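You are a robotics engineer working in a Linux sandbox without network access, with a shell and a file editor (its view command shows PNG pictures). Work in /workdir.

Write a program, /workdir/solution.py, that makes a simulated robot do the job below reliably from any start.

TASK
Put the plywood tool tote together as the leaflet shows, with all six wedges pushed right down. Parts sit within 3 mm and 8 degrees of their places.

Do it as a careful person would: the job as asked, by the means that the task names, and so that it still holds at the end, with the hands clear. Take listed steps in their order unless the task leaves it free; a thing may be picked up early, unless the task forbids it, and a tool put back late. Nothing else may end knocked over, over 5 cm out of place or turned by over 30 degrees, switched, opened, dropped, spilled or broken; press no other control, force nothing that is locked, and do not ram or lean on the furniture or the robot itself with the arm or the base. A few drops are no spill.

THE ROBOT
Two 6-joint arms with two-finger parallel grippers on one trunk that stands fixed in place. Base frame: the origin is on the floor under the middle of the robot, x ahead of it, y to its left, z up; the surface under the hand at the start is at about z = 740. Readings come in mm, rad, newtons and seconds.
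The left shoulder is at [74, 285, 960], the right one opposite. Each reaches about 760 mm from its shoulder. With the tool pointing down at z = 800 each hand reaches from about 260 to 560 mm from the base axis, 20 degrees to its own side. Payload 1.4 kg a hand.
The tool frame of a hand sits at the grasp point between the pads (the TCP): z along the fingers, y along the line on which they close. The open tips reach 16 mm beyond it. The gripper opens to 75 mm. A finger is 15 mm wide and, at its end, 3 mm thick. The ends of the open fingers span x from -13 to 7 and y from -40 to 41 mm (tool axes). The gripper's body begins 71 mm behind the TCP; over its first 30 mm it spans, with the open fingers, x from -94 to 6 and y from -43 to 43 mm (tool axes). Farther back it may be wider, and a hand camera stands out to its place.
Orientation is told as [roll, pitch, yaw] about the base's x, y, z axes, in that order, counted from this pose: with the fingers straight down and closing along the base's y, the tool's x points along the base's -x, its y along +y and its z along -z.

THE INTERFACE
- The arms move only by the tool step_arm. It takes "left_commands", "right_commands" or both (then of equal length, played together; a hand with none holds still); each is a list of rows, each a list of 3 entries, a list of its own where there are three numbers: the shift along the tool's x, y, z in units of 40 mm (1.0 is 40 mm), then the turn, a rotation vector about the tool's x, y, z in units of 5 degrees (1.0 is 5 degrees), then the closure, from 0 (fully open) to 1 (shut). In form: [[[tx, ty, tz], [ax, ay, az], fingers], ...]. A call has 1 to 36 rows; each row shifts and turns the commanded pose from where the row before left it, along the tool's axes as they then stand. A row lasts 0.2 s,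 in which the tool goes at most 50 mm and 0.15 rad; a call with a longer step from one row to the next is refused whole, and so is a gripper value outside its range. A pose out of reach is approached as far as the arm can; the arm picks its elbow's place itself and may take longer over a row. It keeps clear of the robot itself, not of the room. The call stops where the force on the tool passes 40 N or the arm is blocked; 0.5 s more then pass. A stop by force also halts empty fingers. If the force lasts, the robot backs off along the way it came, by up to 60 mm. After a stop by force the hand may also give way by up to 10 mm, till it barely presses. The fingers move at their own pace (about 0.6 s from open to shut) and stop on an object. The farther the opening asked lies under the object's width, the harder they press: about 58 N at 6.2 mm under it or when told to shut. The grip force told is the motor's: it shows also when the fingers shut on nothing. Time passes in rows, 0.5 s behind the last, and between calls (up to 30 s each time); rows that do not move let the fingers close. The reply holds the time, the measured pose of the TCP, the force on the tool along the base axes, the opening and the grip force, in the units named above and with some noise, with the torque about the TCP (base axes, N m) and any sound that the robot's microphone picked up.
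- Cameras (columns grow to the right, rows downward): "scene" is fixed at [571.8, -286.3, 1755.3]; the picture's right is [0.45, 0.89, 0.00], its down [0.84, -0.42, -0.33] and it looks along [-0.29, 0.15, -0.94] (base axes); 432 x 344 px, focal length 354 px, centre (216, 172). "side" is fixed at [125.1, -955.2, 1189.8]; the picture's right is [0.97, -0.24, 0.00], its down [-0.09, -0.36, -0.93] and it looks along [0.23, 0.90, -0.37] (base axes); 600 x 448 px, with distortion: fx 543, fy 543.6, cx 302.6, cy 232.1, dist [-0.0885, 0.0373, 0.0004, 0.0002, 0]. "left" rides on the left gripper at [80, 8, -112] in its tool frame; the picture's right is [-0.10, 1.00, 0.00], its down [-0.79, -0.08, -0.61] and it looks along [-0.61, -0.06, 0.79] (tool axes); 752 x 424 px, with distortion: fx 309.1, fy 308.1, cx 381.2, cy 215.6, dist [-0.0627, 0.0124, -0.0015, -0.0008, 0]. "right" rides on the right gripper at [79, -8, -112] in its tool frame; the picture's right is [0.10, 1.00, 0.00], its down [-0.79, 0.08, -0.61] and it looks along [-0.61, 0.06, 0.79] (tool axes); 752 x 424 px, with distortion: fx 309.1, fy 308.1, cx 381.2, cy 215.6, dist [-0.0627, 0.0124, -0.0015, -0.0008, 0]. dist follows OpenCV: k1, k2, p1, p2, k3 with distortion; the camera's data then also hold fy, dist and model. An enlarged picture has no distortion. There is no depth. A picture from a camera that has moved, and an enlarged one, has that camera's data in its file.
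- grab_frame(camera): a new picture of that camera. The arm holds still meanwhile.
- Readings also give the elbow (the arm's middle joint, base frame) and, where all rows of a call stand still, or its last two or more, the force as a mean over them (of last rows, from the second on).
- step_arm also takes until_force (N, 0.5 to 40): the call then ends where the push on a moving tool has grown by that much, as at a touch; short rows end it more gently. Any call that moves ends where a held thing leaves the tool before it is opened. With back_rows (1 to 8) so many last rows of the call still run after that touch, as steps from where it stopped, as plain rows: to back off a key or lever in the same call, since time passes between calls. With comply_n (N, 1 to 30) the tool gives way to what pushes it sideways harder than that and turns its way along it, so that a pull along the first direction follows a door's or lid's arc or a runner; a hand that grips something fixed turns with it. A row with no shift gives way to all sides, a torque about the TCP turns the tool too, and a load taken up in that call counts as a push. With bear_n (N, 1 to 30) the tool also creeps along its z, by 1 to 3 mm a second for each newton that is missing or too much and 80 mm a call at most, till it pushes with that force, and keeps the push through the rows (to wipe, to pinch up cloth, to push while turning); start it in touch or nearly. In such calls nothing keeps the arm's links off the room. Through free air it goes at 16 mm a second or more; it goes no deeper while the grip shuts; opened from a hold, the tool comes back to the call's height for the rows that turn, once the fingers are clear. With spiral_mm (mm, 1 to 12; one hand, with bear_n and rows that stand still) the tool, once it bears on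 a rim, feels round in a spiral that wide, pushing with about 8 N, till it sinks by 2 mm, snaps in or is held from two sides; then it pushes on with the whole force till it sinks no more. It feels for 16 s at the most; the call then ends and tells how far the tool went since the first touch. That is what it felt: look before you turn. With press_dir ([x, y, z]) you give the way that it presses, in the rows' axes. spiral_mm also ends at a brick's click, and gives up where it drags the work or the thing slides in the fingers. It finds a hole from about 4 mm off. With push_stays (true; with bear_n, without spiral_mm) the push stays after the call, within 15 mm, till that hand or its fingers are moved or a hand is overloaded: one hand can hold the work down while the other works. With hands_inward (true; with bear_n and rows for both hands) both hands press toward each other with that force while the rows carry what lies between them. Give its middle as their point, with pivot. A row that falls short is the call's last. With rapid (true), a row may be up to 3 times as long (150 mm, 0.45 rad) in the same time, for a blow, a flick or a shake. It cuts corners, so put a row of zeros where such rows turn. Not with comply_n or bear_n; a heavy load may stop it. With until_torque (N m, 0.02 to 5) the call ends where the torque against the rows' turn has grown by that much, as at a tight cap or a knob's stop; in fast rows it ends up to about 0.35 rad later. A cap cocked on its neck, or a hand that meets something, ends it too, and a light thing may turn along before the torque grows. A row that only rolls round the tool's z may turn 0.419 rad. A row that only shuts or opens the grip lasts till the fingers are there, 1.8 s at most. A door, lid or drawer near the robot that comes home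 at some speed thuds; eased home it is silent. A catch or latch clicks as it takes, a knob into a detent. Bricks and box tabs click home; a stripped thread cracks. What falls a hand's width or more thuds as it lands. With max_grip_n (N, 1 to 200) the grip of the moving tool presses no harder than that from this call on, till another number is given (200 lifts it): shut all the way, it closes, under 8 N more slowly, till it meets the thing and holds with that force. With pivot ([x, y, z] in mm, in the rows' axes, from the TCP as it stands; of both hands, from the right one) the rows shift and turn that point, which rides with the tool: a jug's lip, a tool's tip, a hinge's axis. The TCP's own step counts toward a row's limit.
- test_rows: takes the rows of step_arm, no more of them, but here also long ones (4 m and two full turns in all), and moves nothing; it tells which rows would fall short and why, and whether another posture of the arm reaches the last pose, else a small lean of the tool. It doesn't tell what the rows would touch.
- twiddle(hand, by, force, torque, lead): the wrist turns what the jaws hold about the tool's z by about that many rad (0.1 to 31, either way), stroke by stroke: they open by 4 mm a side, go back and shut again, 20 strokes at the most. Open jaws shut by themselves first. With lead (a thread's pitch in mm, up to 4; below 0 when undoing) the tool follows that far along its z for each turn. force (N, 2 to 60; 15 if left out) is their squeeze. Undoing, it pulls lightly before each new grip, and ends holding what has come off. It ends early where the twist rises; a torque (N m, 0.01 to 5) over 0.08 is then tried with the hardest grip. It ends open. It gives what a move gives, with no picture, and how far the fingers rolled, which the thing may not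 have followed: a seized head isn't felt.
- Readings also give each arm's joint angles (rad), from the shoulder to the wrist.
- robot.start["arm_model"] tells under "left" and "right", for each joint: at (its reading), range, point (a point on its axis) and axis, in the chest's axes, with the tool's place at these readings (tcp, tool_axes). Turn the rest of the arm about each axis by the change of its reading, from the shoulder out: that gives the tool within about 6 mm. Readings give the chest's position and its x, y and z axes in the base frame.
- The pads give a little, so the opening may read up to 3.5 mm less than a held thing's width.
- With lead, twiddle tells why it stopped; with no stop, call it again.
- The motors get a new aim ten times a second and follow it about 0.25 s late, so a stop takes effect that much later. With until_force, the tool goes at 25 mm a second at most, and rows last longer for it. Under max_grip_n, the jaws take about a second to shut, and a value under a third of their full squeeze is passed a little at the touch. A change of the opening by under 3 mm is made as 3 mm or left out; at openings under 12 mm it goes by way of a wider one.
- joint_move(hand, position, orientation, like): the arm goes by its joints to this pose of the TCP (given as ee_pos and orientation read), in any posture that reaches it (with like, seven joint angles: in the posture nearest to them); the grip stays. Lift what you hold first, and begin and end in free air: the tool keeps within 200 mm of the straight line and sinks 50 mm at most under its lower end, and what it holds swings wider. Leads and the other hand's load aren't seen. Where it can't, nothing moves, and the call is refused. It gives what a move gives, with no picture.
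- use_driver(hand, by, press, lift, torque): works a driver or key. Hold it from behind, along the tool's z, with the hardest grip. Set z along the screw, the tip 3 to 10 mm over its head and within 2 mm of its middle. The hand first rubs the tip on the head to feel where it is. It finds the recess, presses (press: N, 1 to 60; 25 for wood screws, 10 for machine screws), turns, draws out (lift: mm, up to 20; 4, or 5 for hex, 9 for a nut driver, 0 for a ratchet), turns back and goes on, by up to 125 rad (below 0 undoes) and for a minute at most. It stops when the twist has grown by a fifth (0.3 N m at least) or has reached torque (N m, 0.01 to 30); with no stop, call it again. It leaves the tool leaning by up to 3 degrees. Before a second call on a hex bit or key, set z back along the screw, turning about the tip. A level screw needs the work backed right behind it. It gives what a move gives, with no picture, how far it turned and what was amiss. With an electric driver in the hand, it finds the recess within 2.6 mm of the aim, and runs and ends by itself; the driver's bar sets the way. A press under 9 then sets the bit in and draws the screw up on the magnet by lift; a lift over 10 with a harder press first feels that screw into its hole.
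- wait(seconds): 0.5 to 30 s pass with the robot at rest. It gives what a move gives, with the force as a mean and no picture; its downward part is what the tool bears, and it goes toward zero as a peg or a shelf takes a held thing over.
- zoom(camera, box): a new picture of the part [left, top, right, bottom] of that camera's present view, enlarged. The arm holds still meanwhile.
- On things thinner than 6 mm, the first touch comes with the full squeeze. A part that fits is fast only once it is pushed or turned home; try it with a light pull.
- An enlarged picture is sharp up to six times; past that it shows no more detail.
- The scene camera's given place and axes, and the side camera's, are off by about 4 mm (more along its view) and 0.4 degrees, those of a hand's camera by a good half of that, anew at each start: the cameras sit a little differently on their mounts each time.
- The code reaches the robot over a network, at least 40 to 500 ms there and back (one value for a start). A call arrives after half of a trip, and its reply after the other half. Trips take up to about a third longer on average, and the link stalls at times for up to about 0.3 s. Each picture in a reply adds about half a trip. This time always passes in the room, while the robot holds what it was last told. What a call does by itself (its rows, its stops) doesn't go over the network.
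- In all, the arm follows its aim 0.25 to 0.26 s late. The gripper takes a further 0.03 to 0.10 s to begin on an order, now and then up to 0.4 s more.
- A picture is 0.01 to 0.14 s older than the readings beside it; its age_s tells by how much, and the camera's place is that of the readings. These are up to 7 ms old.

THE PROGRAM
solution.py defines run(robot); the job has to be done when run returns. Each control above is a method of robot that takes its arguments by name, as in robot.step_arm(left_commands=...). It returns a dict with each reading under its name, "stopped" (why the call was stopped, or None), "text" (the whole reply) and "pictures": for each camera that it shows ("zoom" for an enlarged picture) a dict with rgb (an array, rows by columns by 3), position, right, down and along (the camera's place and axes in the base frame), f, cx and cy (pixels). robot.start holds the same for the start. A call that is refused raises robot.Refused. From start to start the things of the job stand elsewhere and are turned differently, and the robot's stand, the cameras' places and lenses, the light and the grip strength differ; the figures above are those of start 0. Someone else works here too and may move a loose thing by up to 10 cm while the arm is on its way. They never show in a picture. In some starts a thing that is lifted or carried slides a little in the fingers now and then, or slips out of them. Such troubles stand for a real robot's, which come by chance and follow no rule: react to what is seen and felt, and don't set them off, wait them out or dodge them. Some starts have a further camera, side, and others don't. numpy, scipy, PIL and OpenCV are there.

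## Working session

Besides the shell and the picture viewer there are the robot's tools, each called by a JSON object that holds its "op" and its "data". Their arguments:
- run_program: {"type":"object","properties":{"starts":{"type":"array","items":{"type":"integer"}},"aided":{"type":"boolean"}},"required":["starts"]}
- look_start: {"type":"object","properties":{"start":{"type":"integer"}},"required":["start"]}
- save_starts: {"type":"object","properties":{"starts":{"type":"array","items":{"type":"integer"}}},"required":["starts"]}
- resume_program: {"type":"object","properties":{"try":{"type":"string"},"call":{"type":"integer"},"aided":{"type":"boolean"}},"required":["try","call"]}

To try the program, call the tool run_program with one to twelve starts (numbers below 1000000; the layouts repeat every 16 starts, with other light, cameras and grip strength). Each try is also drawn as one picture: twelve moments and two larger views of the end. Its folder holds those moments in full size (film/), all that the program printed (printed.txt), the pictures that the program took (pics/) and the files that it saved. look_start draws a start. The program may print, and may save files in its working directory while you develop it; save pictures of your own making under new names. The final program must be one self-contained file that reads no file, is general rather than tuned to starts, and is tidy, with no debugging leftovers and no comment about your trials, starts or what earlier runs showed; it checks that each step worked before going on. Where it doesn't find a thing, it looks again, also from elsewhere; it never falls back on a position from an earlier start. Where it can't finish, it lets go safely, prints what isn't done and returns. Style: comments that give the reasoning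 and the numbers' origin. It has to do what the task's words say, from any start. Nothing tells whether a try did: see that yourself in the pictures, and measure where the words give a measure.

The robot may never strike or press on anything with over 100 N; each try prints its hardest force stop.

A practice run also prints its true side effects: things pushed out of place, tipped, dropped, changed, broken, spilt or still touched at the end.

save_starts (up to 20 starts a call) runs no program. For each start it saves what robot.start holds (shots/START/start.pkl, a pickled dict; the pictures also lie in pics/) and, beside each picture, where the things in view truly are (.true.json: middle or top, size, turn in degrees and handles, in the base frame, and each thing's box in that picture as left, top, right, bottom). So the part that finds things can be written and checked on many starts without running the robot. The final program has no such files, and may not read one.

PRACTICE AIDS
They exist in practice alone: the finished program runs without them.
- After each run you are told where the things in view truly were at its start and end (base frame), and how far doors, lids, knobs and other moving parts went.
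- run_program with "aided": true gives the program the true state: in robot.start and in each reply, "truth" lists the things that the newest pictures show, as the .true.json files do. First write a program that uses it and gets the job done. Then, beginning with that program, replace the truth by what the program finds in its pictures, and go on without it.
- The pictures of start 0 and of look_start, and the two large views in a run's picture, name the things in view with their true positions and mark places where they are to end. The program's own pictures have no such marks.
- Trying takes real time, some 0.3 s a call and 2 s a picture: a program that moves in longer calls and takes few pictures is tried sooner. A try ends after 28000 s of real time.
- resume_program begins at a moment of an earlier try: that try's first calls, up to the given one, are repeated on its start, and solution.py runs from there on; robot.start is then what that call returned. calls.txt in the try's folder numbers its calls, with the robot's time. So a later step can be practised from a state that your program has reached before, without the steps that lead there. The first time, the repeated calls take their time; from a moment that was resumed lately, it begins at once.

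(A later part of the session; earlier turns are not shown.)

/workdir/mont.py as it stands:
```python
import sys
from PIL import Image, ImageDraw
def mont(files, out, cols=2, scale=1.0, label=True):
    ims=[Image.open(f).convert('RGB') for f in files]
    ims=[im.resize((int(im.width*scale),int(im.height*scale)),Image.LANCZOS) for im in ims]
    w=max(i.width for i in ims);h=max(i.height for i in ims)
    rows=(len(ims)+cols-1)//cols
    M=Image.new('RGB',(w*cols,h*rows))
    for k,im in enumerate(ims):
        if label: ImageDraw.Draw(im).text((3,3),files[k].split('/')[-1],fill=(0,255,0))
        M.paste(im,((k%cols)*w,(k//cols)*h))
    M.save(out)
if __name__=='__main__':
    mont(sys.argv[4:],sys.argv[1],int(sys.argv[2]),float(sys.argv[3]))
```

```bash
cd /workdir && W=190 ./lg 038_start33 360 | grep -v "in hand" | head -42; ls runs/038_start33/o03[89]* runs/038_start33/o056*; grep " fit " runs/038_start33/log.txt | awk -F'[][ ]+' '$2>=380 && $2<=400' | cut -c1-250
```

```text
[ 360 615.2] left at [0.8] [[0.2, 0.5, 0.0]] [-1.2 -0.3 1.2] (18, 1.0)
[ 360 615.2] CHECKPOINT 360 cpu 130
[ 360 615.2] ===== wedge [ 428. -117. 776.] part [262. -83. 768.] right 4.7 left 0.0 ask 0.0 lean 40 w 16.0
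[ 360 615.2] route sag 0 False
[ 368 639.6] take miss 0.72 [-0.13 -1.07 0.28 0.06 -0.05 -0.35]
[ 369 641.0] gap 14.7
[ 371 643.1] CHECKPOINT 371 cpu 144
[ 371 643.1] route sag 1 False
[ 375 649.6] way wedge left 0.0 ask 0.0
[ 375 649.6] route sag 0 False
[ 377 654.5] doubt with other 0.37
[ 380 654.5] at [42.7] [[8.0, 3.9, 0.0]] [-0.9 -0.3 0.3]
[ 385 663.9] at [25.5] [[-1.0, -0.7, 0.0]] [0.6 0.3 0.1]
[ 388 667.0] at [20.7] [[-0.5, 2.4, 0.0]] [-0.6 -0.5 -0.2]
[ 390 674.4] stirred 2.5 [-2.4 -0.5 0. ]
[ 392 674.4] at [20.8] [[-1.1, -1.1, 0.0]] [-0.4 -0.1 0.4]
[ 394 681.6] stirred 3.5 [-1.3 -1.7 0. ]
[ 396 681.6] at [20.9] [[-0.1, -2.0, 0.0]] [-0.4 -0.5 0.3]
[ 398 688.7] stirred 5 [ 0.8 -1.7 0. ]
[ 400 688.7] at [21.] [[0.0, -0.7, 0.0]] [ 0.1 -0.5 0.1]
[ 404 694.0] at [28.5] [[-0.7, -0.3, 0.0]] [-0.3 -0.2 0.1]
[ 407 697.3] at [20.9] [[-1.1, 3.0, 0.0]] [-0.9 -0.5 -0.1]
[ 409 704.6] stirred 2.5 [-3. -1.2 0. ]
[ 411 704.6] at [20.9] [[1.9, -3.6, 0.0]] [-0.3 0.3 -0.3]
[ 413 711.9] stirred 3.5 [0.6 0.8 0. ]
[ 415 711.9] at [20.9] [[1.0, 0.7, 0.0]] [-0.3 -0.2 -0. ]
[ 417 719.1] stirred 5 [-0.2 1.7 0. ]
[ 419 719.1] at [21.] [[0.8, 0.7, 0.0]] [-0.8 -0.1 -0.2]
[ 422 722.1] at [25.1] [[-0.9, -0.9, 0.0]] [ 0.2 0.1 -0.1]
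[ 425 725.1] at [28.5] [[-0.8, 0.4, 0.0]] [-0.5 -0.1 0.3]
[ 428 728.4] at [21.1] [[-0.9, 2.5, 0.0]] [-1. -0.5 -0.2]
[ 430 735.6] stirred 2.5 [-2.5 -0.9 0. ]
[ 432 735.6] at [20.8] [[2.4, -1.7, 0.0]] [-0.6 -0.1 0.2]
[ 434 743.0] stirred 3.5 [-0.9 1.5 0. ]
[ 436 743.0] at [20.9] [[-0.9, -0.6, 0.0]] [-0.5 0.1 -0.2]
[ 438 750.1] stirred 5 [-0.3 0.5 0. ]
[ 440 750.1] at [20.8] [[1.6, -0.3, 0.0]] [-0.5 -0.3 -0.3]
[ 440 750.1] TROUBLE the wedge doesn't go in
[ 440 750.1] CHECKPOINT 440 cpu 151
[ 455 766.6] CHECKPOINT 455 cpu 152
[ 459 774.9] way wedge left 0.0 ask 0.0
[ 461 781.7] doubt with other 0.73
runs/038_start33/o0380_5.jpg
runs/038_start33/o0385_6.jpg
runs/038_start33/o0388_7.jpg
runs/038_start33/o0392_8.jpg
runs/038_start33/o0396_9.jpg
runs/038_start33/o0563_9.jpg
runs/038_start33/o0565_0.jpg
runs/038_start33/o0566_1.jpg
runs/038_start33/o0569_2.jpg
[ 380  654.5]   fit 0380_5 rrl 0.7s floor:[1.2,-5.2,0.0][0.0,0.0,-1.0] block:[-1.2,0.5,0.0][0.0,0.0,0.2] holde:[0.8,2.4,0.0][0.0,0.0,0.3] end:[-0.4,-6.2,0.0][0.0,-0.0,-1.3] | flo190/44 wed56/95
[ 385  663.9]   fit 0385_6 rl 0.2s  | flo111/44 wed21/100
[ 388  667.0]   fit 0388_7 rl 0.2s floor:[-0.3,1.6,0.0][0.0,0.0,0.5] rest:[0.5,-1.0,0.0][0.0,0.0,-0.3] end:[0.8,1.6,0.0][0.4,0.0,1.0] | flo112/53 end230/51 wed21/100
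[ 392  674.4]   fit 0392_8 rl 0.2s rest:[-0.2,1.4,0.0][0.0,0.0,0.2] end:[-0.5,-1.0,0.0][-0.8,-0.0,-0.9] | flo108/47 wed21/100
[ 396  681.6]   fit 0396_9 rl 0.2s  | flo106/49 wed21/100
[ 400  688.7]   fit 0400_0 rl 0.1s  | flo105/50 wed21/100
```

```bash
cd /workdir && python mont.py tmp/m.png 1 0.8 runs/038_start33/o0380_5.jpg runs/038_start33/o0392_8.jpg; grep " fit " runs/038_start33/log.txt | awk -F'[][ ]+' '$2>=225 && $2<=380' | cut -c1-200
```

```text
[ 228  357.3]   fit 0228_0 rl 0.4s end:[-1.1,-0.8,-0.5][-0.4,0.2,0.1] | flo369/88 end219/83
[ 231  360.6]   fit 0231_1 rl 0.3s right:[-0.8,0.7,-0.3][0.1,0.2,0.1] | flo363/85 div9/56 end215/84
[ 236  366.4]   fit 0236_2 rl 0.4s  | flo411/87 end262/84
[ 240  373.4]   fit 0240_3 l 0.1s rest:[-2.1,0.9,0.0][0.0,0.0,-0.6] end:[-0.7,1.3,0.4][0.0,0.1,0.0] | flo182/81 res65/58 end100/95
[ 242  375.9]   fit 0242_4 l 0.1s floor:[0.5,1.1,0.0][0.0,0.0,0.1] rest:[-0.9,1.7,0.0][0.0,0.0,-0.4] end:[0.8,1.0,0.0][0.1,-0.0,0.1] | flo165/89 end93/98
[ 245  382.1]   fit 0245_5 l 0.1s rest:[-0.6,0.8,0.0][0.0,0.0,0.4] | flo105/84 end71/97
[ 248  385.7]   fit 0248_6 l 0.1s  | flo104/83 end61/97
[ 250  389.4]   fit 0250_7 l 0.1s rest:[1.0,-1.7,0.0][0.0,0.0,0.3] holde:[-0.9,0.7,0.0][0.0,0.0,-0.4] end:[-1.0,-0.2,0.0][-0.1,0.0,0.0] | flo79/92 res61/52 end62/97
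[ 254  399.4]   fit 0254_8 r 0.1s rest:[1.7,-1.6,0.0][0.0,0.0,0.0] end:[0.6,-1.0,0.0][0.2,-0.0,-0.2] | flo114/99
[ 258  403.1]   fit 0258_9 lr 0.3s right:[0.2,-0.9,-0.4][-0.1,0.1,-0.0] | flo281/97 end185/95
[ 261  406.6]   fit 0261_0 lr 0.3s  | flo270/95 end158/95
[ 266  413.5]   fit 0266_1 lr 0.3s end:[-0.4,1.3,0.3][0.4,-0.1,0.1] | flo228/93 end141/93
[ 269  416.7]   fit 0269_2 lr 0.3s  | flo219/88 end141/84
[ 274  422.3]   fit 0274_3 lr 0.4s  | flo253/91 end214/82 hol11/55
[ 280  464.4]   fit 0280_4 ll 0.2s floor:[0.1,-1.0,0.0][0.0,0.0,-0.3] rest:[-1.1,2.4,0.0][0.0,0.0,-0.1] end:[1.1,-1.3,0.1][0.1,-0.2,-0.2] end:[-0.4,-1.1,0.0][-0.5,-0.0,-0.2] | flo156/91 res62/45 wed80
[ 282  467.4]   fit 0282_5 l 0.1s  | flo43/84 wed40/100
[ 286  475.0]   fit 0286_6 l 0.1s  | flo42/79 wed40/100
[ 289  478.5]   fit 0289_7 l 0.1s  | flo53/81 wed54/100
[ 292  486.2]   fit 0292_8 ll 0.2s rest:[1.1,-2.0,0.0][0.0,0.0,-0.3] holde:[0.7,0.7,0.0][0.0,0.0,-0.1] | flo42/86 wed108/100
[ 295  492.8]   fit 0295_9 r 0.2s holde:[-0.4,-1.0,0.0][0.0,0.0,-0.1] end:[-1.0,-0.4,0.0][0.5,0.0,-0.0] | flo103/99
[ 298  492.8]   fit 0298_0 llr 0.3s  | flo68/100 wed47/100
[ 303  501.6]   fit 0303_1 lr 0.1s  | flo45/100
[ 306  504.6]   fit 0306_2 lr 0.1s  | flo45/100
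[ 310  511.9]   fit 0310_3 lr 0.1s floor:[-0.3,1.4,0.0][0.0,0.0,0.7] holde:[0.6,1.0,0.0][0.0,0.0,-0.2] end:[-1.3,1.4,0.0][-0.1,-0.0,0.7] | flo46/100
[ 313  514.9]   fit 0313_4 lr 0.1s floor:[-0.7,1.9,0.0][0.0,0.0,0.7] end:[-2.1,1.6,0.0][-0.5,-0.0,0.7] end:[0.4,1.9,0.0][-0.5,-0.0,0.5] | flo45/100 end10/20
[ 319  525.7]   fit 0319_5 l 0.1s  | flo71/87
[ 321  525.7]   fit 0321_6 lr 0.1s  | flo91/98 end9/22 wed18/100
[ 325  560.1]   fit 0325_7 ll 0.2s block:[1.0,0.8,0.0][0.0,0.0,0.0] rest:[-1.3,1.2,0.0][0.0,0.0,-0.3] wedge:[0.8,-0.3,0.1][-0.4,-0.8,0.9] wedge:[1.3,0.0,0.0][1.0,1.0,0.6] | flo160/84 res53/51 end26/15
[ 327  562.9]   fit 0327_8 l 0.0s  | flo24/67 wed18/100
[ 330  568.2]   fit 0330_9 l 0.1s wedge:[-0.6,-0.8,-0.1][-0.2,0.1,0.6] | flo22/82 wed38/100
[ 332  570.9]   fit 0332_0 l 0.1s  | flo22/91 wed36/100
[ 335  574.4]   fit 0335_1 l 0.1s floor:[-1.4,-0.3,0.0][0.0,0.0,-0.3] | flo44/77 wed31/100
[ 339  590.1]   fit 0339_2 ll 0.2s rest:[1.0,-0.5,0.0][0.0,0.0,0.1] holde:[0.1,1.4,0.0][0.0,0.0,-0.5] end:[-1.0,0.1,0.0][-0.3,-0.0,0.2] wedge:[-0.9,0.5,0.0][0.0,0.0,0.3] | flo144/88 wed50/96
[ 342  598.1]   fit 0342_3 r 0.2s end:[-0.7,-1.4,0.0][0.7,0.0,-0.2] | flo179/80
[ 345  598.1]   fit 0345_4 llr 0.3s  | flo170/89 wed79/96
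[ 349  604.6]   fit 0349_5 lr 0.1s  | flo104/90 wed19/100
[ 352  607.7]   fit 0352_6 lr 0.1s  | flo89/91 wed14/100
[ 355  610.6]   fit 0355_7 lr 0.1s floor:[-1.2,3.0,0.0][0.0,0.0,0.1] end:[-1.7,2.9,0.0][-0.2,-0.0,0.1] wedge:[-1.3,3.0,0.0][0.0,0.0,0.1] | flo90/90
[ 360  615.2]   fit 0360_8 lr 0.1s wedge:[0.3,-0.2,0.2][0.2,0.7,0.7] | flo103/88 wed18/100
[ 364  633.9]   fit 0364_9 rr 0.2s floor:[0.3,-4.8,0.0][0.0,0.0,-0.2] block:[-0.1,1.0,0.0][0.0,0.0,0.1] end:[0.4,-4.0,0.0][-0.7,-0.0,-0.6] wedge:[0.1,1.1,-0.0][0.1,0.4,0.1] | flo183/74 wed82/100
[ 366  636.8]   fit 0366_0 r 0.1s floor:[-0.9,0.6,0.0][0.0,0.0,0.4] end:[-0.2,1.1,0.0][-0.1,-0.0,0.6] | flo41/83 wed46/100
[ 368  639.6]   fit 0368_1 r 0.0s  | flo40/82 wed42/100
[ 371  643.1]   fit 0371_2 r 0.1s  | flo48/81 wed22/100
[ 374  646.8]   fit 0374_3 rr 0.3s floor:[0.3,-1.0,0.0][0.0,0.0,-0.4] end:[-0.2,-2.0,0.0][-0.1,-0.0,-1.5] | flo162/70 wed38/100
[ 377  654.5]   fit 0377_4 l 0.3s floor:[-0.1,4.9,0.0][0.0,0.0,0.3] rest:[-1.0,-0.1,0.0][0.0,0.0,-0.0] holde:[-0.4,-1.7,0.0][0.0,0.0,0.5] end:[-0.9,4.9,0.0][-0.0,-0.0,0.3] end:[0.3,6.4,0.0][-0.1,-0.0,
[ 380  654.5]   fit 0380_5 rrl 0.7s floor:[1.2,-5.2,0.0][0.0,0.0,-1.0] block:[-1.2,0.5,0.0][0.0,0.0,0.2] holde:[0.8,2.4,0.0][0.0,0.0,0.3] end:[-0.4,-6.2,0.0][0.0,-0.0,-1.3] | flo190/44 wed56/95
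```

View /workdir/tmp/m.png

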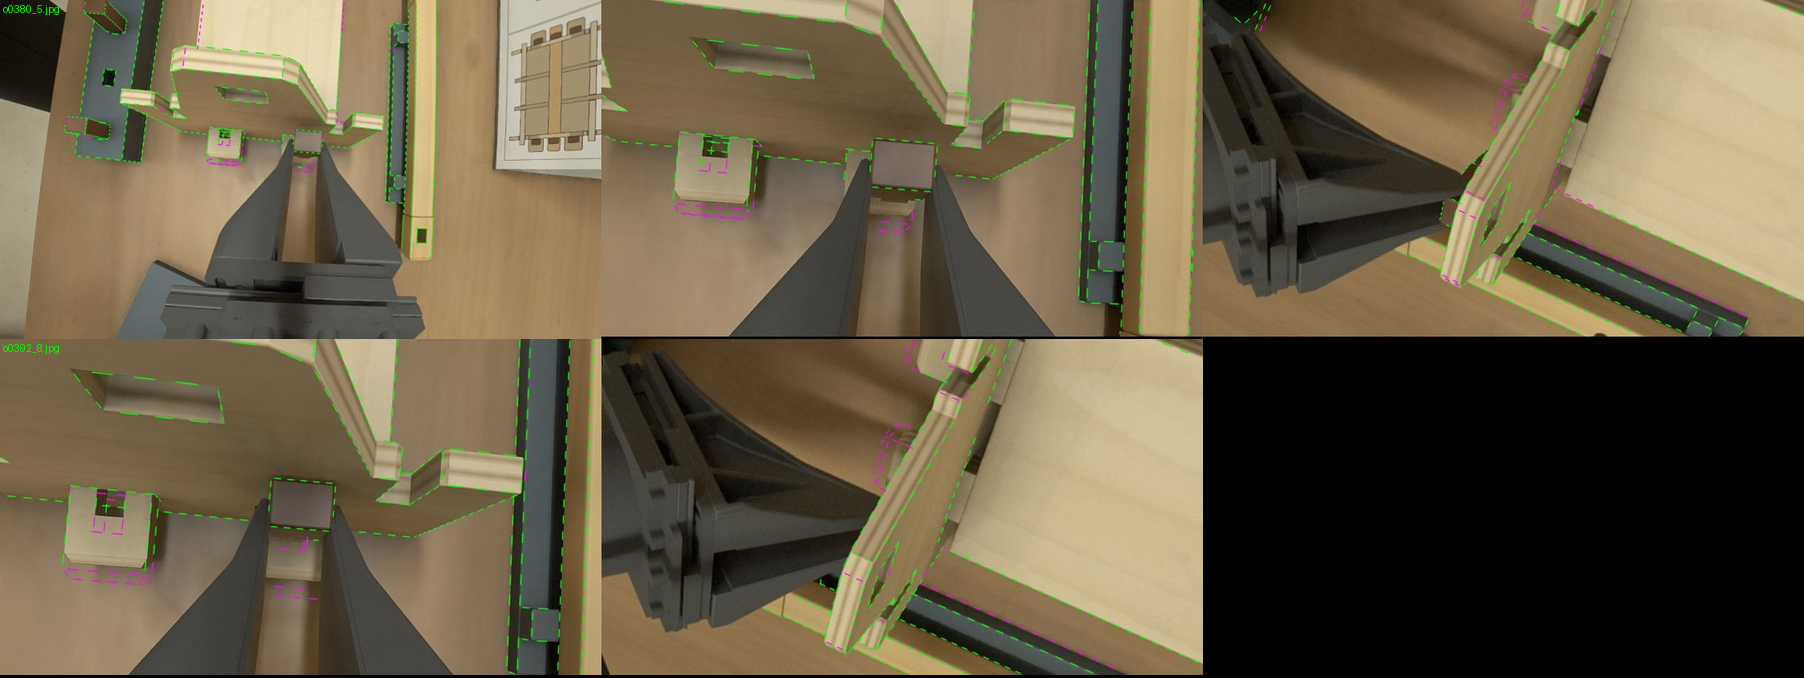

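```bash
cd /workdir && sed -i 's/grep -v -e "in hand"/grep -v -e "route sag" -e " cand " -e "in hand"/' sl; C=170 ./sl 038_start33 950; echo; C=170 ./sl 038_start41
```

```text
[ 956 1598.3] PASSING [ 224. 53. 1014.] [-63. -17. 116. 47. 8. 15.] w 9.0  d0.39 [74.8 76. ][58.1 57.9][60.2 59.8][48. 47.2][33.3 33.4][20.7 20.4][0.7 0.1] left[-0.5 -0.4
[1004 1676.0] ===== side [448. -1. 776.] part [ 403. -368. 749.] right 1.3 left 0 ask 0.0 lean 30 w 9.0  d0.34 [77.3 77.9][58.7 59.5][49.1 49. ][35.4 35.3][22.2 22. ][0.2
[1041 1727.7] ===== divider [392. 31. 776.] part [399. 245. 749.] left 0.9 left 0 ask 0.0 lean 20 w 9.0  d0.32 [72.4 74.3][57.5 56.5][59.7 59.3][59.9 59.8][49.5 49.7][32.
[1091 1802.2] ===== divider [393. -35. 776.] part [ 424. -314. 749.] right 0.8 left 0 ask 0.0 lean 20 w 9.0  d0.29 [77.8 76. ][58.9 58.8][45.1 46. ][31.9 31.6][31.7 31.9]
[1130 1866.8] stirred 2.5 [-0.7 -2.5 0. ] [19.6 20.6][-1.7 -0.6] left[-0.2 -0.2] (144, 0.81)
[1140 1876.5] ===== bar [392. -2. 866.] part [536. -74. 767.] right 1.8 left 0 ask 0.0 lean 20 w 20.0  d0.43 [268.9][251.8][238.][189.2][144.3][100.3][57.7] d0.30 [57.3][
[1198 1954.4] ===== wedge [389. 116. 873.] part [265. -35. 768.] left 1.7 left 0.0 ask 0.0 lean 35 w 16.0  d0.23 [42.7][25.3][20.9]
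[1228 2005.4] stirred 2.5 [-2.4 0.7 0. ] [12.2][-0.] left[-0.] (85, 0.98)
[1238 2013.9] ===== wedge [ 396. -115. 874.] part [264. 10. 768.] right 2.0 left 0.0 ask 0.0 lean 40 w 16.0  d0.31 [42.7][26.5][14.4][-0.1] left[-0.] (66, 1.0)



[ 19 24.4] ===== block [306. 90. 768.] part [340. 69. 761.] left 0.9 left 0.0 ask 0.0 lean 5 w 12.0 [40.2][26.1][25.][13.2][-0.3] left[-0.4] (37, 1.0)
[ 48 64.5] ===== block [304. -47. 768.] part [277. -18. 761.] left 1.7 left 0.0 ask 0.0 lean 0 w 12.0 [44.3][26.9][14.4][-0.2] left[-0.2] (40, 1.0)
[ 75 101.4] SLIDE [-15. -74.] 0 cost [2.8] 0.9 left floor 0.2 
[ 94 131.4] ===== end [433. 195. 740.] part [466. 478. 749.] left 1.7 left 0 ask 0.0 lean 40 w 9.0  d0.38 [57.9 58.8][45.8 46.5][10. 8.2][-0.2 -0.4] left[-0.2 0.1] (160, 
[ 133 196.6] ===== end [434. -14. 740.] part [ 473. -287. 749.] right 1.7 left 0 ask 0.0 lean 40 w 9.0  d0.22 [50.4 51. ][45.1 45.2][10.8 12. ][0.1 0. ] left[0.2 0.2] (24
[ 170 249.6] ===== wedge [463. -26. 776.] part [303. -46. 768.] right 5.1 left 8.2 ask 2.1 lean 45 w 16.0  d0.28 [41.][27.2][25.9][26.3][21.3]
[ 204 317.3] stirred 2.5 [-2.6 -0.9 0.1] [13.7][8.5] left[0.] (101, 0.98)
[ 214 325.3] PRESS right 12 lean 31 1.7  left[-0.1] (53, 1.0) left[-0.3] (50, 1.0)
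[ 224 344.3] ===== wedge [400. -26. 776.] part [305. 91. 768.] right 4.6 left 8.2 ask 2.1 lean 45 w 16.0  d0.24 [36.7][26.2][26.][21.]
[ 258 416.3] stirred 2.5 [-4. -2.2 -0.2] [14.7][8.6] left[0.] (55, 1.0)
[ 268 423.7] PRESS right 12 lean 36 1.6  left[-0.1] (53, 0.96) left[-0.2] (52, 1.0)
[ 278 443.0] DOUBTED [('end', array([432., 192., 740.]))] 
[ 286 453.3] ===== wedge [401. 205. 776.] part [303. 136. 768.] left 4.4 left 0.0 ask 0.6 lean 25 w 16.0  d0.36 [37.][26.3][21.1]
[ 316 521.9] stirred 2.5 [-0.1 1.6 -0. ] [21.2]
[ 320 529.3] stirred 3.5 [-0.1 2.9 -0. ] [21.]
[ 324 536.7] stirred 5 [-0.7 1.4 -0.1] [21.][25.5][26.1][26.4][21.1]
[ 342 561.2] stirred 2.5 [-1.5 -0.4 -0.2] [21.1]
[ 346 568.3] stirred 3.5 [-2.7 -0.5 -0.3] [21.1]
[ 350 575.6] stirred 5 [-3.9 -0.8 -0.4] [21.1][28.3][21.]
[ 361 591.8] stirred 2.5 [-4.5 0.4 -0.5] [21.4]
[ 365 599.1] stirred 3.5 [-4.2 -1.7 -0.4] [21.5]
[ 369 606.5] stirred 5 [-3.3 -2.7 -0.3] [21.4]
[ 371 606.5] TROUBLE the wedge doesn't go in  d0.58 [37.1][26.][13.7][7.8] left[7.5] (29, 0.96)
[ 411 659.5] PRESS left 12 lean 31 1.7  left[4.4] (56, 1.0) left[3.2] (54, 0.98)
[ 421 678.6] PRESS left 18 lean 31 1.5  left[1.6] (53, 0.98) left[1.] (53, 1.0)
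[ 430 693.6] PRESS left 26 lean 29 1.6  left[0.8] (46, 0.93) left[0.5] (43, 1.0)
[ 440 711.3] ===== wedge [463. 204. 776.] part [302. 182. 768.] left 3.1 left 0.0 ask 0.0 lean 35 w 16.0  d0.44 [42.7][26.6][14.][-0.] left[-0.3] (53, 1.0)
[ 474 761.4] ===== side [492. 78. 776.] part [ 443. -242. 749.] right 2.0 left 0 ask 0.0 lean 40 w 9.0 
[ 488 786.6] TROUBLE the floor is not where it should be  d0.34 [64.9 67. ][58.8 59.6][49.4 48.1][31.7 31.7][21.5 21.1][0.5 0.3] left[0.2 0.1] (240, 0.86)
[ 531 845.8] ===== side [381. 83. 776.] part [460. 424. 749.] left 0.9 left 0 ask 0.0 lean 10 w 9.0  d0.42 [67.6 70.9][58.1 56.1][46.4 46.9][32.2 32. ][20.2 20.7][0.4 0. 
[ 571 906.9] ===== divider [434. 46. 776.] part [ 414. -194. 749.] right 1.2 left 0 ask 0.0 lean 30 w 9.0  d0.31 [70.8 70.7][59.5 60. ][47.6 47.1][30.4 30.5][30.4 30.6][2
[ 610 973.1] stirred 2.5 [-0.5 -2.5 0. ] [26.2 26. ]
[ 614 980.6] stirred 3.5 [ 1. -1.1 0. ] [14.9 16.3][-0.1 -0.4] left[ 0. -0.5] (144, 0.81)
[ 624 989.6] ===== divider [437. 112. 776.] part [455. 368. 749.] left 0.9 left 0 ask 0.0 lean 20 w 9.0  d0.28 [73.3 73.8][57.5 57.8][46.5 47.2][30.1 30.1][18.8 19. ][-0.
[ 663 1045.8] ===== bar [435. 79. 866.] part [587. 139. 767.] left 2.0 left 0 ask 0.0 lean 0 w 20.0 
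[ 672 1061.6] TROUBLE the left hand can't reach [461. 465. 932.]  d0.42 [266.2][252.7][252.2][252.4][244.7]
[ 708 1118.3] stirred 2.5 [-1.2 0.1 5.8] [234.7][189.8][146.3][103.2][59.7] d0.31 [59.6][44.9][30.5][0.7] left[0.9] (329, 0.96)
[ 740 1152.9] ===== wedge [440. 195. 874.] part [301. 43. 768.] left 1.9 left 0.0 ask 0.0 lean 45 w 16.0  d0.31 [38.7][25.5][13.9][-0.1] left[-0.] (77, 1.0)
[ 775 1204.3] ===== wedge [428. -35. 874.] part [302. -3. 768.] right 1.8 left 0.0 ask 0.0 lean 55 w 16.0  d0.34 [41.2][25.1][11.9][-0.] left[0.1] (76, 0.97)
```

```bash
cd /workdir && C=170 ./sl 038_start31; echo; C=170 ./sl 038_start56
```

```text
[ 19 22.6] ===== block [320. -36. 768.] part [ 293. -136. 761.] left 0.8 left 0.0 ask 0.0 lean 35 w 16.0 
[ 32 47.1] !! stopped: stopped in row 5 (left hand): the held thing left the tool; the commanded pose is now the measured one 
[ 33 47.9] TROUBLE stopped in row 5 (left hand): the held thing left the tool; the commanded pose is now the measured one 
[ 44 59.4] FOUND wedge [ 292. -136. 746.] [-1. 0. 0.] 
[ 44 59.4] ===== table [479. 485. 746.] part [ 292. -136. 746.] left 2.4 left 0 ask 0.0 lean 5 w 16.0 [23.1][-0.2] left[-0.3] (58, 1.0)
[ 66 105.3] ===== block [319. 148. 768.] part [477. 484. 746.] left 3.1 left 0.0 ask 0.0 lean 40 w 16.0 [36.7][25.5][13.1][-1.1] left[-0.8] (40, 1.0)
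[ 92 138.8] ===== table [320. 532. 748.] part [277. 144. 748.] left 1.9 left 0 ask 0.0 lean 5 w 12.0 [17.6][-0.4] left[-0.5] (59, 1.0)
[ 114 179.6] ===== table [332. 459. 761.] part [319. 530. 748.] left 1.3 left 0 ask 0.0 lean 40 w 12.0 [17.3][-1.3] left[-1.3] (45, 1.0)
[ 136 218.7] ===== block [320. -37. 768.] part [331. 457. 761.] left 0.8 left 0.0 ask 0.0 lean 10 w 16.0 [43.2][26.8][13.1][-0.4] left[-0.5] (39, 0.97)
[ 162 253.8] ===== table [ 323. -484. 746.] part [367. -39. 746.] right 3.6 left 0 ask 0.0 lean 30 w 16.0 [15.3][-0.6] left[-0.6] (71, 1.0)
[ 188 298.9] ===== table [ 478. -425. 761.] part [ 317. -482. 746.] right 1.9 left 0 ask 0.0 lean 55 w 16.0 [18.6][0.1] left[0.] (45, 1.0)
[ 212 334.3] ===== block [320. -80. 768.] part [ 478. -426. 761.] right 0.7 left 0.0 ask 0.0 lean 20 w 16.0 [42.8][26.6][14.5][-0.6] left[-0.8] (38, 1.0)
[ 241 374.7] ===== end [ 458. -112. 740.] part [ 421. -343. 749.] right 1.8 left 0 ask 0.0 lean 20 w 9.0  d0.19 [52.2 51.6][43.5 43. ][5.7 6.3][0. 0.2] left[0.2 0.4] (310
[ 280 431.8] ===== end [451. 97. 740.] part [440. 404. 749.] left 1.7 left 0 ask 0.0 lean 40 w 9.0  d0.21 [50.5 50.3][42.2 42.3][9.2 8.1][-0. -0.] left[-0.4 -0.3] (227, 0
[ 317 483.1] ===== wedge [ 490. -122. 776.] part [316. -37. 768.] right 5.4 left 0.0 ask 0.0 lean 5 w 16.0  d1.864911617297955 [41.1][23.9][14.1][-1.9] left[-0.7] (36, 1.
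[ 355 564.8] ===== wedge [420. 107. 776.] part [317. 100. 768.] left 4.4 left 0.0 ask 0.0 lean 40 w 16.0  d0.32 [39.7][24.6][13.3][-0.] left[0.3] (69, 0.97)
[ 390 627.2] ===== wedge [ 426. -122. 776.] part [316. -82. 767.] right 3.7 left 0.0 ask 0.0 lean 25 w 16.0  d0.43 [42.][26.4][25.9][15.3][-0.5] left[0.5] (24, 1.0)
[ 431 699.0] ===== wedge [477. 107. 776.] part [317. 147. 767.] left 3.4 left 0.0 ask 0.0 lean 40 w 16.0  d0.32 [41.7][26.5][15.1][-0.6] left[-0.] (60, 0.96)
[ 466 746.6] ===== side [505. -4. 776.] part [ 433. -289. 749.] right 1.5 left 0 ask 0.0 lean 30 w 9.0  d0.32 [66.4 66.6][59.1 58.7][47.7 47.2][30.3 30.4][36.1 36. ][31.6
[ 509 815.1] stirred 2.5 [-0.5 -0.4 -0. ] [18.8 22.3][0.1 0.3] left[-0.4 0.3] (246, 0.85)
[ 519 824.0] ===== side [391. -11. 776.] part [450. 353. 749.] left 1.1 left 0 ask 0.0 lean 10 w 9.0  d0.37 [75. 74.4][57.2 57. ][60.2 60.6][49.1 49.8][31.1 31.8][19.6 20
[ 563 889.5] ===== divider [446. 24. 776.] part [458. 298. 749.] left 0.9 left 0 ask 0.0 lean 30 w 9.0  d0.30 [77.3 77.8][57.6 57.6][46.4 46.6][33. 32.8][20.4 20.9][-0.5 
[ 600 940.7] ===== divider [448. -42. 776.] part [ 446. -235. 749.] right 0.8 left 0 ask 0.0 lean 20 w 9.0  d0.29 [77.1 77. ][58.6 59. ][54.9 54. ]
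[ 629 990.0] stirred 2.5 [-1.9 -2.1 -0. ] [41.8 45.6][30.3 30.3][20.4 20.5][-0.2 -0.3] left[0.3 0.1] (161, 0.86)
[ 646 1008.8] ===== bar [446. -9. 866.] part [607. 36. 767.] right 2.1 left 0 ask 0.0 lean 30 w 20.0  d0.45 [264.4][251.7][235.9][188.2][144.5][101.1][57.3] d0.35 [57.7][
[ 711 1088.3] ===== wedge [442. 109. 874.] part [317. 10. 768.] left 1.7 left 0.0 ask 0.0 lean 35 w 16.0  d0.24 [43.5][26.7][13.2][0.1] left[0.] (82, 0.98)
[ 746 1136.6] ===== wedge [ 452. -120. 874.] part [316. 56. 768.] right 1.9 left 0.0 ask 0.0 lean 45 w 16.0  d0.39 [42.9][27.5][15.1][0.] left[0.] (73, 0.98)



[ 19 22.1] ===== table [381. 348. 746.] part [425. 60. 746.] left 1.3 left 0 ask 0.0 lean 0 w 16.0 [20.5][0.8] left[1.1] (59, 0.98)
[ 42 56.3] ===== block [393. 6. 768.] part [380. 346. 746.] left 3.5 left 5.2 ask 1.5 lean 60 w 16.0 [40.9][26.6][21.9]
[ 64 91.7] stirred 2.5 [-4.1 3.7 0. ] [8.5][2.3] left[0.8] (31, 0.80)
[ 71 98.1] SLIDE [-13. 119.] 13 cost [9.8] 2.2 right floor 0.3 
[ 92 137.5] ===== end [507. 37. 740.] part [553. 277. 749.] left 1.8 left 0 ask 0.0 lean 40 w 9.0  d0.21 [53.1 53. ][42.7 42.8][10.2 8. ][0.3 0.3] left[0.4 0.4] (257, 0.8
[ 134 204.9] ===== end [ 507. -172. 740.] part [ 508. -526. 749.] right 1.7 left 0 ask 0.0 lean 40 w 9.0  d0.24 [52.5 52.2][44.3 44. ][2.5 4.4][ 0.1 -0. ] left[-0.2 -0.3]
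[ 172 256.7] ===== wedge [534. 49. 776.] part [383. 14. 769.] left 8.5 left 5.2 ask 1.5 lean 5 w 16.0  d0.43 [38.3][23.][28.8][20.7]
[ 206 336.5] stirred 2.5 [-3.5 0.2 0. ] [12.7][5.4] left[0.7] (20, 1.0)
[ 216 343.0] PRESS left 12 lean 43 2.3  left[0.] (53, 0.88) left[-0.3] (51, 0.98)
[ 226 362.1] ===== wedge [470. 49. 776.] part [383. -80. 768.] left 4.5 left 8.2 ask 2.1 lean 45 w 16.0  d0.22 [44.6][26.6][17.1][13.5] left[0.2] (45, 1.0)
[ 262 423.6] PRESS left 12 lean 29 1.6  left[-0.1] (53, 0.98) left[-0.4] (47, 0.97)
[ 272 441.1] ===== wedge [ 538. -181. 776.] part [ 386. -171. 768.] right 3.3 left 0.0 ask 0.0 lean 30 w 16.0  d0.50 
[ 294 478.3] TROUBLE the floor is not where it should be  d0.89 [41.9][23.9][26.7][25.4][20.5]
[ 332 532.4] stirred 2.5 [-3.1 -1.4 0. ] [10.6][-1.] left[-0.5] (27, 1.0)
[ 345 542.6] ===== wedge [ 481. -201. 776.] part [ 386. -217. 768.] right 3.1 left 0.0 ask 0.0 lean 40 w 16.0  d0.34 [43.1][27.3][13.6][0.3] left[0.3] (48, 0.95)
[ 381 586.4] ===== side [569. -87. 776.] part [ 514. -470. 749.] right 2.5 left 0 ask 0.0 lean 40 w 56.6  d0.33 [74.1 73.4][56.6 57.5][58.8 59.4][59.1 58.8][54.5 53.8]
[ 421 655.0] stirred 2.5 [-4.2 -2.6 0. ] [43.2 43.2][34.1 33.6][26.2 25.1]
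[ 431 668.5] stirred 2.5 [-1.5 -0.7 0. ] [19.1 19.3][ 0.1 -0. ] left[ 0.2 -0.1] (223, 0.89)
[ 441 675.9] ===== side [450. -86. 776.] part [544. 222. 749.] left 1.7 left 0 ask 0.0 lean 40 w 9.0  d0.33 [66.8 63.8][60.6 60.3][61.3 61.3][59. 59.6][43.1 44.1][31.8 31
[ 493 749.7] ===== divider [507. -54. 776.] part [537. 168. 749.] left 1.5 left 0 ask 0.0 lean 40 w 9.0  d0.32 [70.9 70. ][58.4 58.3][54.9 54.8]
[ 519 790.2] stirred 2.5 [-0. 1.7 0. ] [43.6 41.8][33.4 33.5][23.1 23. ][ 0.1 -0.1] left[-0.1 -0.5] (151, 0.92)
[ 537 809.4] ===== divider [ 505. -120. 776.] part [ 516. -415. 749.] right 1.0 left 0 ask 0.0 lean 30 w 9.0  d0.31 [77.3 75. ][57.3 57.8][60. 59.2][50.5 49.7][31.9 31.7]
[ 587 881.4] ===== rest [ 512. -657. 748.] part [ 652. -164. 767.] right 3.8 left 4 ask 0.5 lean 30 w 20.0 [18.4 14.8][6.5 6.8] left[1. 1.4] (227, 0.88)
[ 606 912.6] ===== bar [507. -85. 866.] part [ 516. -660. 748.] right 2.7 left 0 ask 0.0 lean 0 w 20.0  d0.55 [264.][251.8][251.5][239.5][190.9][144.4][101.6][60.] d0.36 
[ 661 988.9] stirred 2.5 [-1.1 0. 3.2] [28.3][5.4][-1.5][-2.6][-1.7][2.4] left[1.7] (321, 0.89)
[ 683 1007.6] ===== wedge [510. 28. 874.] part [ 384. -124. 768.] left 2.3 left 0.0 ask 0.0 lean 40 w 16.0  d0.24 [30.6][25.][14.9][0.] left[-0.] (80, 1.0)
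[ 719 1054.6] ===== wedge [ 502. -199. 874.] part [381. -32. 768.] right 2.4 left 0.0 ask 0.0 lean 25 w 16.0  d0.25 [44.][24.6][20.9]
[ 752 1106.6] stirred 2.5 [-2. -0. 0.] [13.3][1.4][1.1][0.9] left[-0.] (78, 1.0)
```

```bash
cd /workdir && f(){ grep " fit " runs/$1/log.txt | awk -F'[][ ]+' -v a=$2 -v b=$3 '$2>=a && $2<=b' | sed 's/\(rest\|holde\|block\|wedge\):\[[^]]*\]\[[^]]*\] //g' | cut -c1-200; echo; }; f 038_start41 255 300; f 038_start41 470 500;  f 038_start56 255 312; W=200 ./lg 038_start41 660 | head -22
```

```text
[ 256  408.5]   fit 0256_7 rl 0.4s right:[-0.8,0.7,-0.0][-0.0,0.1,0.1] end:[1.2,-0.8,0.0][0.0,-0.0,-0.0] | flo124/81 res10/50 end201/44 wed46/98
[ 260  416.3]   fit 0260_8 rl 0.3s floor:[-1.5,-3.6,0.0][0.0,0.0,-0.8] end:[-0.4,-3.6,0.0][0.0,-0.0,-0.8] end:[-2.5,-4.1,0.0][0.6,0.0,-0.8] | flo126/85 wed39/100
[ 263  419.1]   fit 0263_9 rl 0.3s right:[1.0,-1.0,-0.2][0.0,-0.1,-0.1] | flo122/84 wed30/100
[ 268  423.7]   fit 0268_0 rl 0.3s | flo124/85 wed55/100
[ 271  432.4]   fit 0271_1 r 0.1s floor:[-0.2,1.2,0.0][0.0,0.0,0.1] end:[-0.3,1.4,0.0][-0.1,0.0,0.1] end:[0.0,1.1,0.0][0.1,-0.0,0.2] | flo121/91 end22/32 wed53/96
[ 278  443.0]   fit 0278_2 r 0.1s | flo124/90 end26/27 wed52/100
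[ 282  453.3]   fit 0282_3 s 0.2s floor:[0.0,1.1,0.0][0.0,0.0,0.1] end:[-0.0,3.0,0.0][-0.5,0.0,0.9] | flo232/78
[ 283  453.3]   fit 0283_4 s 0.1s end:[-0.0,-2.6,0.0][0.0,-0.0,-0.7] | flo126/87 blo149/99
[ 284  453.3]   fit 0284_5 s 0.1s  | flo156/76 res89/98
[ 285  453.3]   fit 0285_6 s 0.1s floor:[0.2,2.9,0.0][0.0,0.0,0.2] end:[0.0,3.5,0.0][-0.4,0.0,0.4] | flo134/76 hol285/92
[ 286  453.3]   fit 0286_7 s 0.1s floor:[-0.1,-2.6,0.0][0.0,0.0,-0.0] end:[-0.1,-2.8,0.0][0.3,-0.0,0.1] | flo69/72 hol282/95
[ 290  475.2]   fit 0290_8 ll 0.2s left:[-0.1,-0.3,-1.3][-0.1,0.1,0.0] end:[-1.4,0.6,0.0][-0.3,0.0,-0.5] | flo140/94 end50/46 wed36/100
[ 292  478.1]   fit 0292_9 l 0.1s | flo40/88 wed18/100
[ 294  481.2]   fit 0294_0 l 0.0s  | flo39/87 wed38/100
[ 297  484.8]   fit 0297_1 l 0.1s | flo46/93 wed36/100
[ 300  492.7]   fit 0300_2 ll 0.2s floor:[1.4,1.7,0.0][0.0,0.0,0.6] left:[-0.7,-0.7,-0.5][-0.1,0.1,-0.1] end:[0.2,2.5,0.0][-0.0,0.0,0.9] | flo160/67 wed54/96

[ 474  761.4]   fit 0474_1 lr 0.1s left:[0.1,-1.4,0.3][-0.0,-0.1,-0.1] | flo139/89 wed53/100
[ 477  767.5]   fit 0477_2 r 0.2s end:[-0.1,-1.4,0.0][0.2,-0.0,0.2] | flo110/89 sid99/93
[ 479  770.0]   fit 0479_3 r 0.2s | flo87/85 sid107/87
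[ 482  775.7]   fit 0482_4 r 0.1s floor:[0.6,-0.9,0.0][0.0,0.0,-0.1] end:[0.9,-0.9,0.0][0.0,-0.0,-0.1] | flo73/73 sid94/88
[ 485  779.3]   fit 0485_5 r 0.2s  | flo86/83 sid74/89
[ 488  786.6]   fit 0488_6 r 0.4s floor:[3.1,-0.6,0.0][0.0,0.0,0.1] end:[3.0,-0.6,0.0][-0.0,0.0,0.1] | flo30/50 hol60/20 end121/15 sid64/17 div38/42 sid73/89
[ 491  790.3]   fit 0491_7 rl 1.0s floor:[-2.7,1.5,0.0][0.0,0.0,-0.2] right:[0.3,-1.2,-0.5][-0.1,-0.1,0.0] end:[-1.9,2.4,0.0][-0.1,0.0,-0.2] end:[-2.9,1.4,0.0][0.1,-0.0,-0.3] side:[0.5,-1.2,-0.4][0.0,
[ 496  802.5]   fit 0496_8 s 0.2s floor:[-0.4,-1.1,0.0][0.0,0.0,0.1] end:[-0.7,-1.0,0.0][-0.2,0.0,0.3] end:[0.0,-1.3,0.0][0.1,-0.0,0.3] | flo200/78
[ 497  802.5]   fit 0497_9 s 0.1s  | flo107/86 blo159/100
[ 498  802.5]   fit 0498_0 s 0.1s  | flo137/66 res89/98
[ 499  802.5]   fit 0499_1 s 0.1s  | flo104/89 hol285/92
[ 500  802.5]   fit 0500_2 s 0.1s floor:[0.2,-1.3,0.0][0.0,0.0,0.1] end:[-0.1,-1.6,0.0][0.0,-0.0,0.2] | flo72/75 hol300/94

[ 257  419.4]   fit 0257_6 lr 0.4s  | flo155/80 end249/43 wed32/100
[ 262  423.6]   fit 0262_7 lr 0.4s | flo161/86 end255/46 wed45/100
[ 265  431.2]   fit 0265_8 l 0.1s | flo116/94 res49/49 end68/38 wed53/98
[ 272  441.1]   fit 0272_9 l 0.1s floor:[0.7,1.9,0.0][0.0,0.0,0.2] end:[0.5,1.3,0.0][0.5,0.0,0.6] end:[1.1,1.9,0.0][0.0,0.0,0.2] | flo116/91 end70/57 wed47/98
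[ 276  455.6]   fit 0276_0 rr 0.2s floor:[-0.6,-1.6,0.0][0.0,0.0,-0.0] right:[0.0,1.0,0.8][0.0,0.0,0.1] end:[-0.3,-2.5,0.0][0.1,0.0,0.1] | flo164/87 wed52/100
[ 278  458.1]   fit 0278_1 r 0.1s  | flo41/73 wed18/100
[ 280  460.7]   fit 0280_2 r 0.1s | flo46/74 wed18/100
[ 283  464.0]   fit 0283_3 r 0.1s  | flo62/85 wed14/100
[ 288  469.0]   fit 0288_4 rr 0.2s  | flo158/91 wed28/100
[ 291  478.3]   fit 0291_5 l 0.2s floor:[-0.3,-1.6,0.0][0.0,0.0,-0.4] end:[0.1,-1.3,0.0][-0.3,-0.0,-0.5] end:[-1.5,-0.6,0.0][-0.1,-0.0,-0.5] | flo135/38 end100/23
[ 294  478.3]   fit 0294_6 rrl 0.5s end:[-1.9,0.5,0.0][0.5,0.0,-1.0] | flo217/17 end372/38 wed62/100
[ 299  482.9]   fit 0299_7 rrl 0.5s  | flo231/20 end394/38 wed88/95
[ 304  495.0]   fit 0304_8 s 0.5s floor:[11.6,-13.0,0.0][0.0,0.0,-0.7] end:[12.7,-13.1,0.0][0.3,0.0,-0.5] end:[10.7,-13.0,0.0][-1.1,-0.0,-0.7] | flo184/73 end183/52
[ 305  495.0]   fit 0305_9 s 0.1s  | flo162/85 blo170/97 end81/53
[ 306  495.0]   fit 0306_0 s 0.1s  | flo64/94 res66/94 end169/49
[ 307  495.0]   fit 0307_1 s 0.1s  | flo110/68 hol252/96
[ 308  495.0]   fit 0308_2 s 0.1s  | flo33/88 hol267/88 end128/49
[ 311  500.5]   fit 0311_3 rr 0.3s | flo166/89 end370/35 wed28/100

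[ 663 1045.8] left at [-0.3 -0.2] [[-0.7, -1.0, 0.0], [-0.6, -1.0, 0.0]] [-0. -0.2 -0. ] (149, 0.96)
[ 663 1045.8] CHECKPOINT 663 cpu 157
[ 663 1045.8] ===== bar [435. 79. 866.] part [587. 139. 767.] left 2.0 left 0 ask 0.0 lean 0 w 20.0
[ 663 1045.8] route sag 0 False
[ 669 1058.0] take miss 0.69 [ 0.26 0.89 1.73 0.17 -0.07 0.08]
[ 670 1059.5] gap 19.6
[ 672 1061.6] in hand [ 0.1 -0.1 4.2 -0.2 0.5 0.1] (95, 0.91)
[ 672 1061.6] CHECKPOINT 672 cpu 158
[ 672 1061.6] TROUBLE the left hand can't reach [461. 465. 932.]
[ 672 1061.6] CHECKPOINT 672 cpu 159
[ 675 1065.0] in hand [-0.4 -0.3 4.8 -1.1 0.1 0.2] (399, 0.92)
[ 676 1069.9] route sag 1 False
[ 684 1077.5] CHECKPOINT 684 cpu 161
[ 688 1085.0] in hand [-0.6 -0.2 4.9 -1.1 0. 0.2] (95, 0.93)
[ 688 1085.0] route sag 0 True
[ 689 1088.3] way bar left 0 ask 0.0
[ 691 1094.2] doubt with other 0.42
[ 693 1094.2] in hand [-0.3 -0.2 4.5 -1.2 0.1 0.3] (236, 0.92)
[ 693 1094.2] at [266.2] [[-0.0, 1.7, 1.3]] [-0.5 -1.2 0.9]
[ 696 1098.2] in hand [-0.3 -0.2 4.4 -1.2 0.7 0.2] (249, 0.89)
[ 696 1098.2] at [252.7] [[-0.0, -0.3, 3.5]] [ 0.3 -0.5 0.1]
[ 699 1101.4] in hand [-0.2 -0.2 4.3 -1.2 0.2 0.2] (213, 0.92)
```

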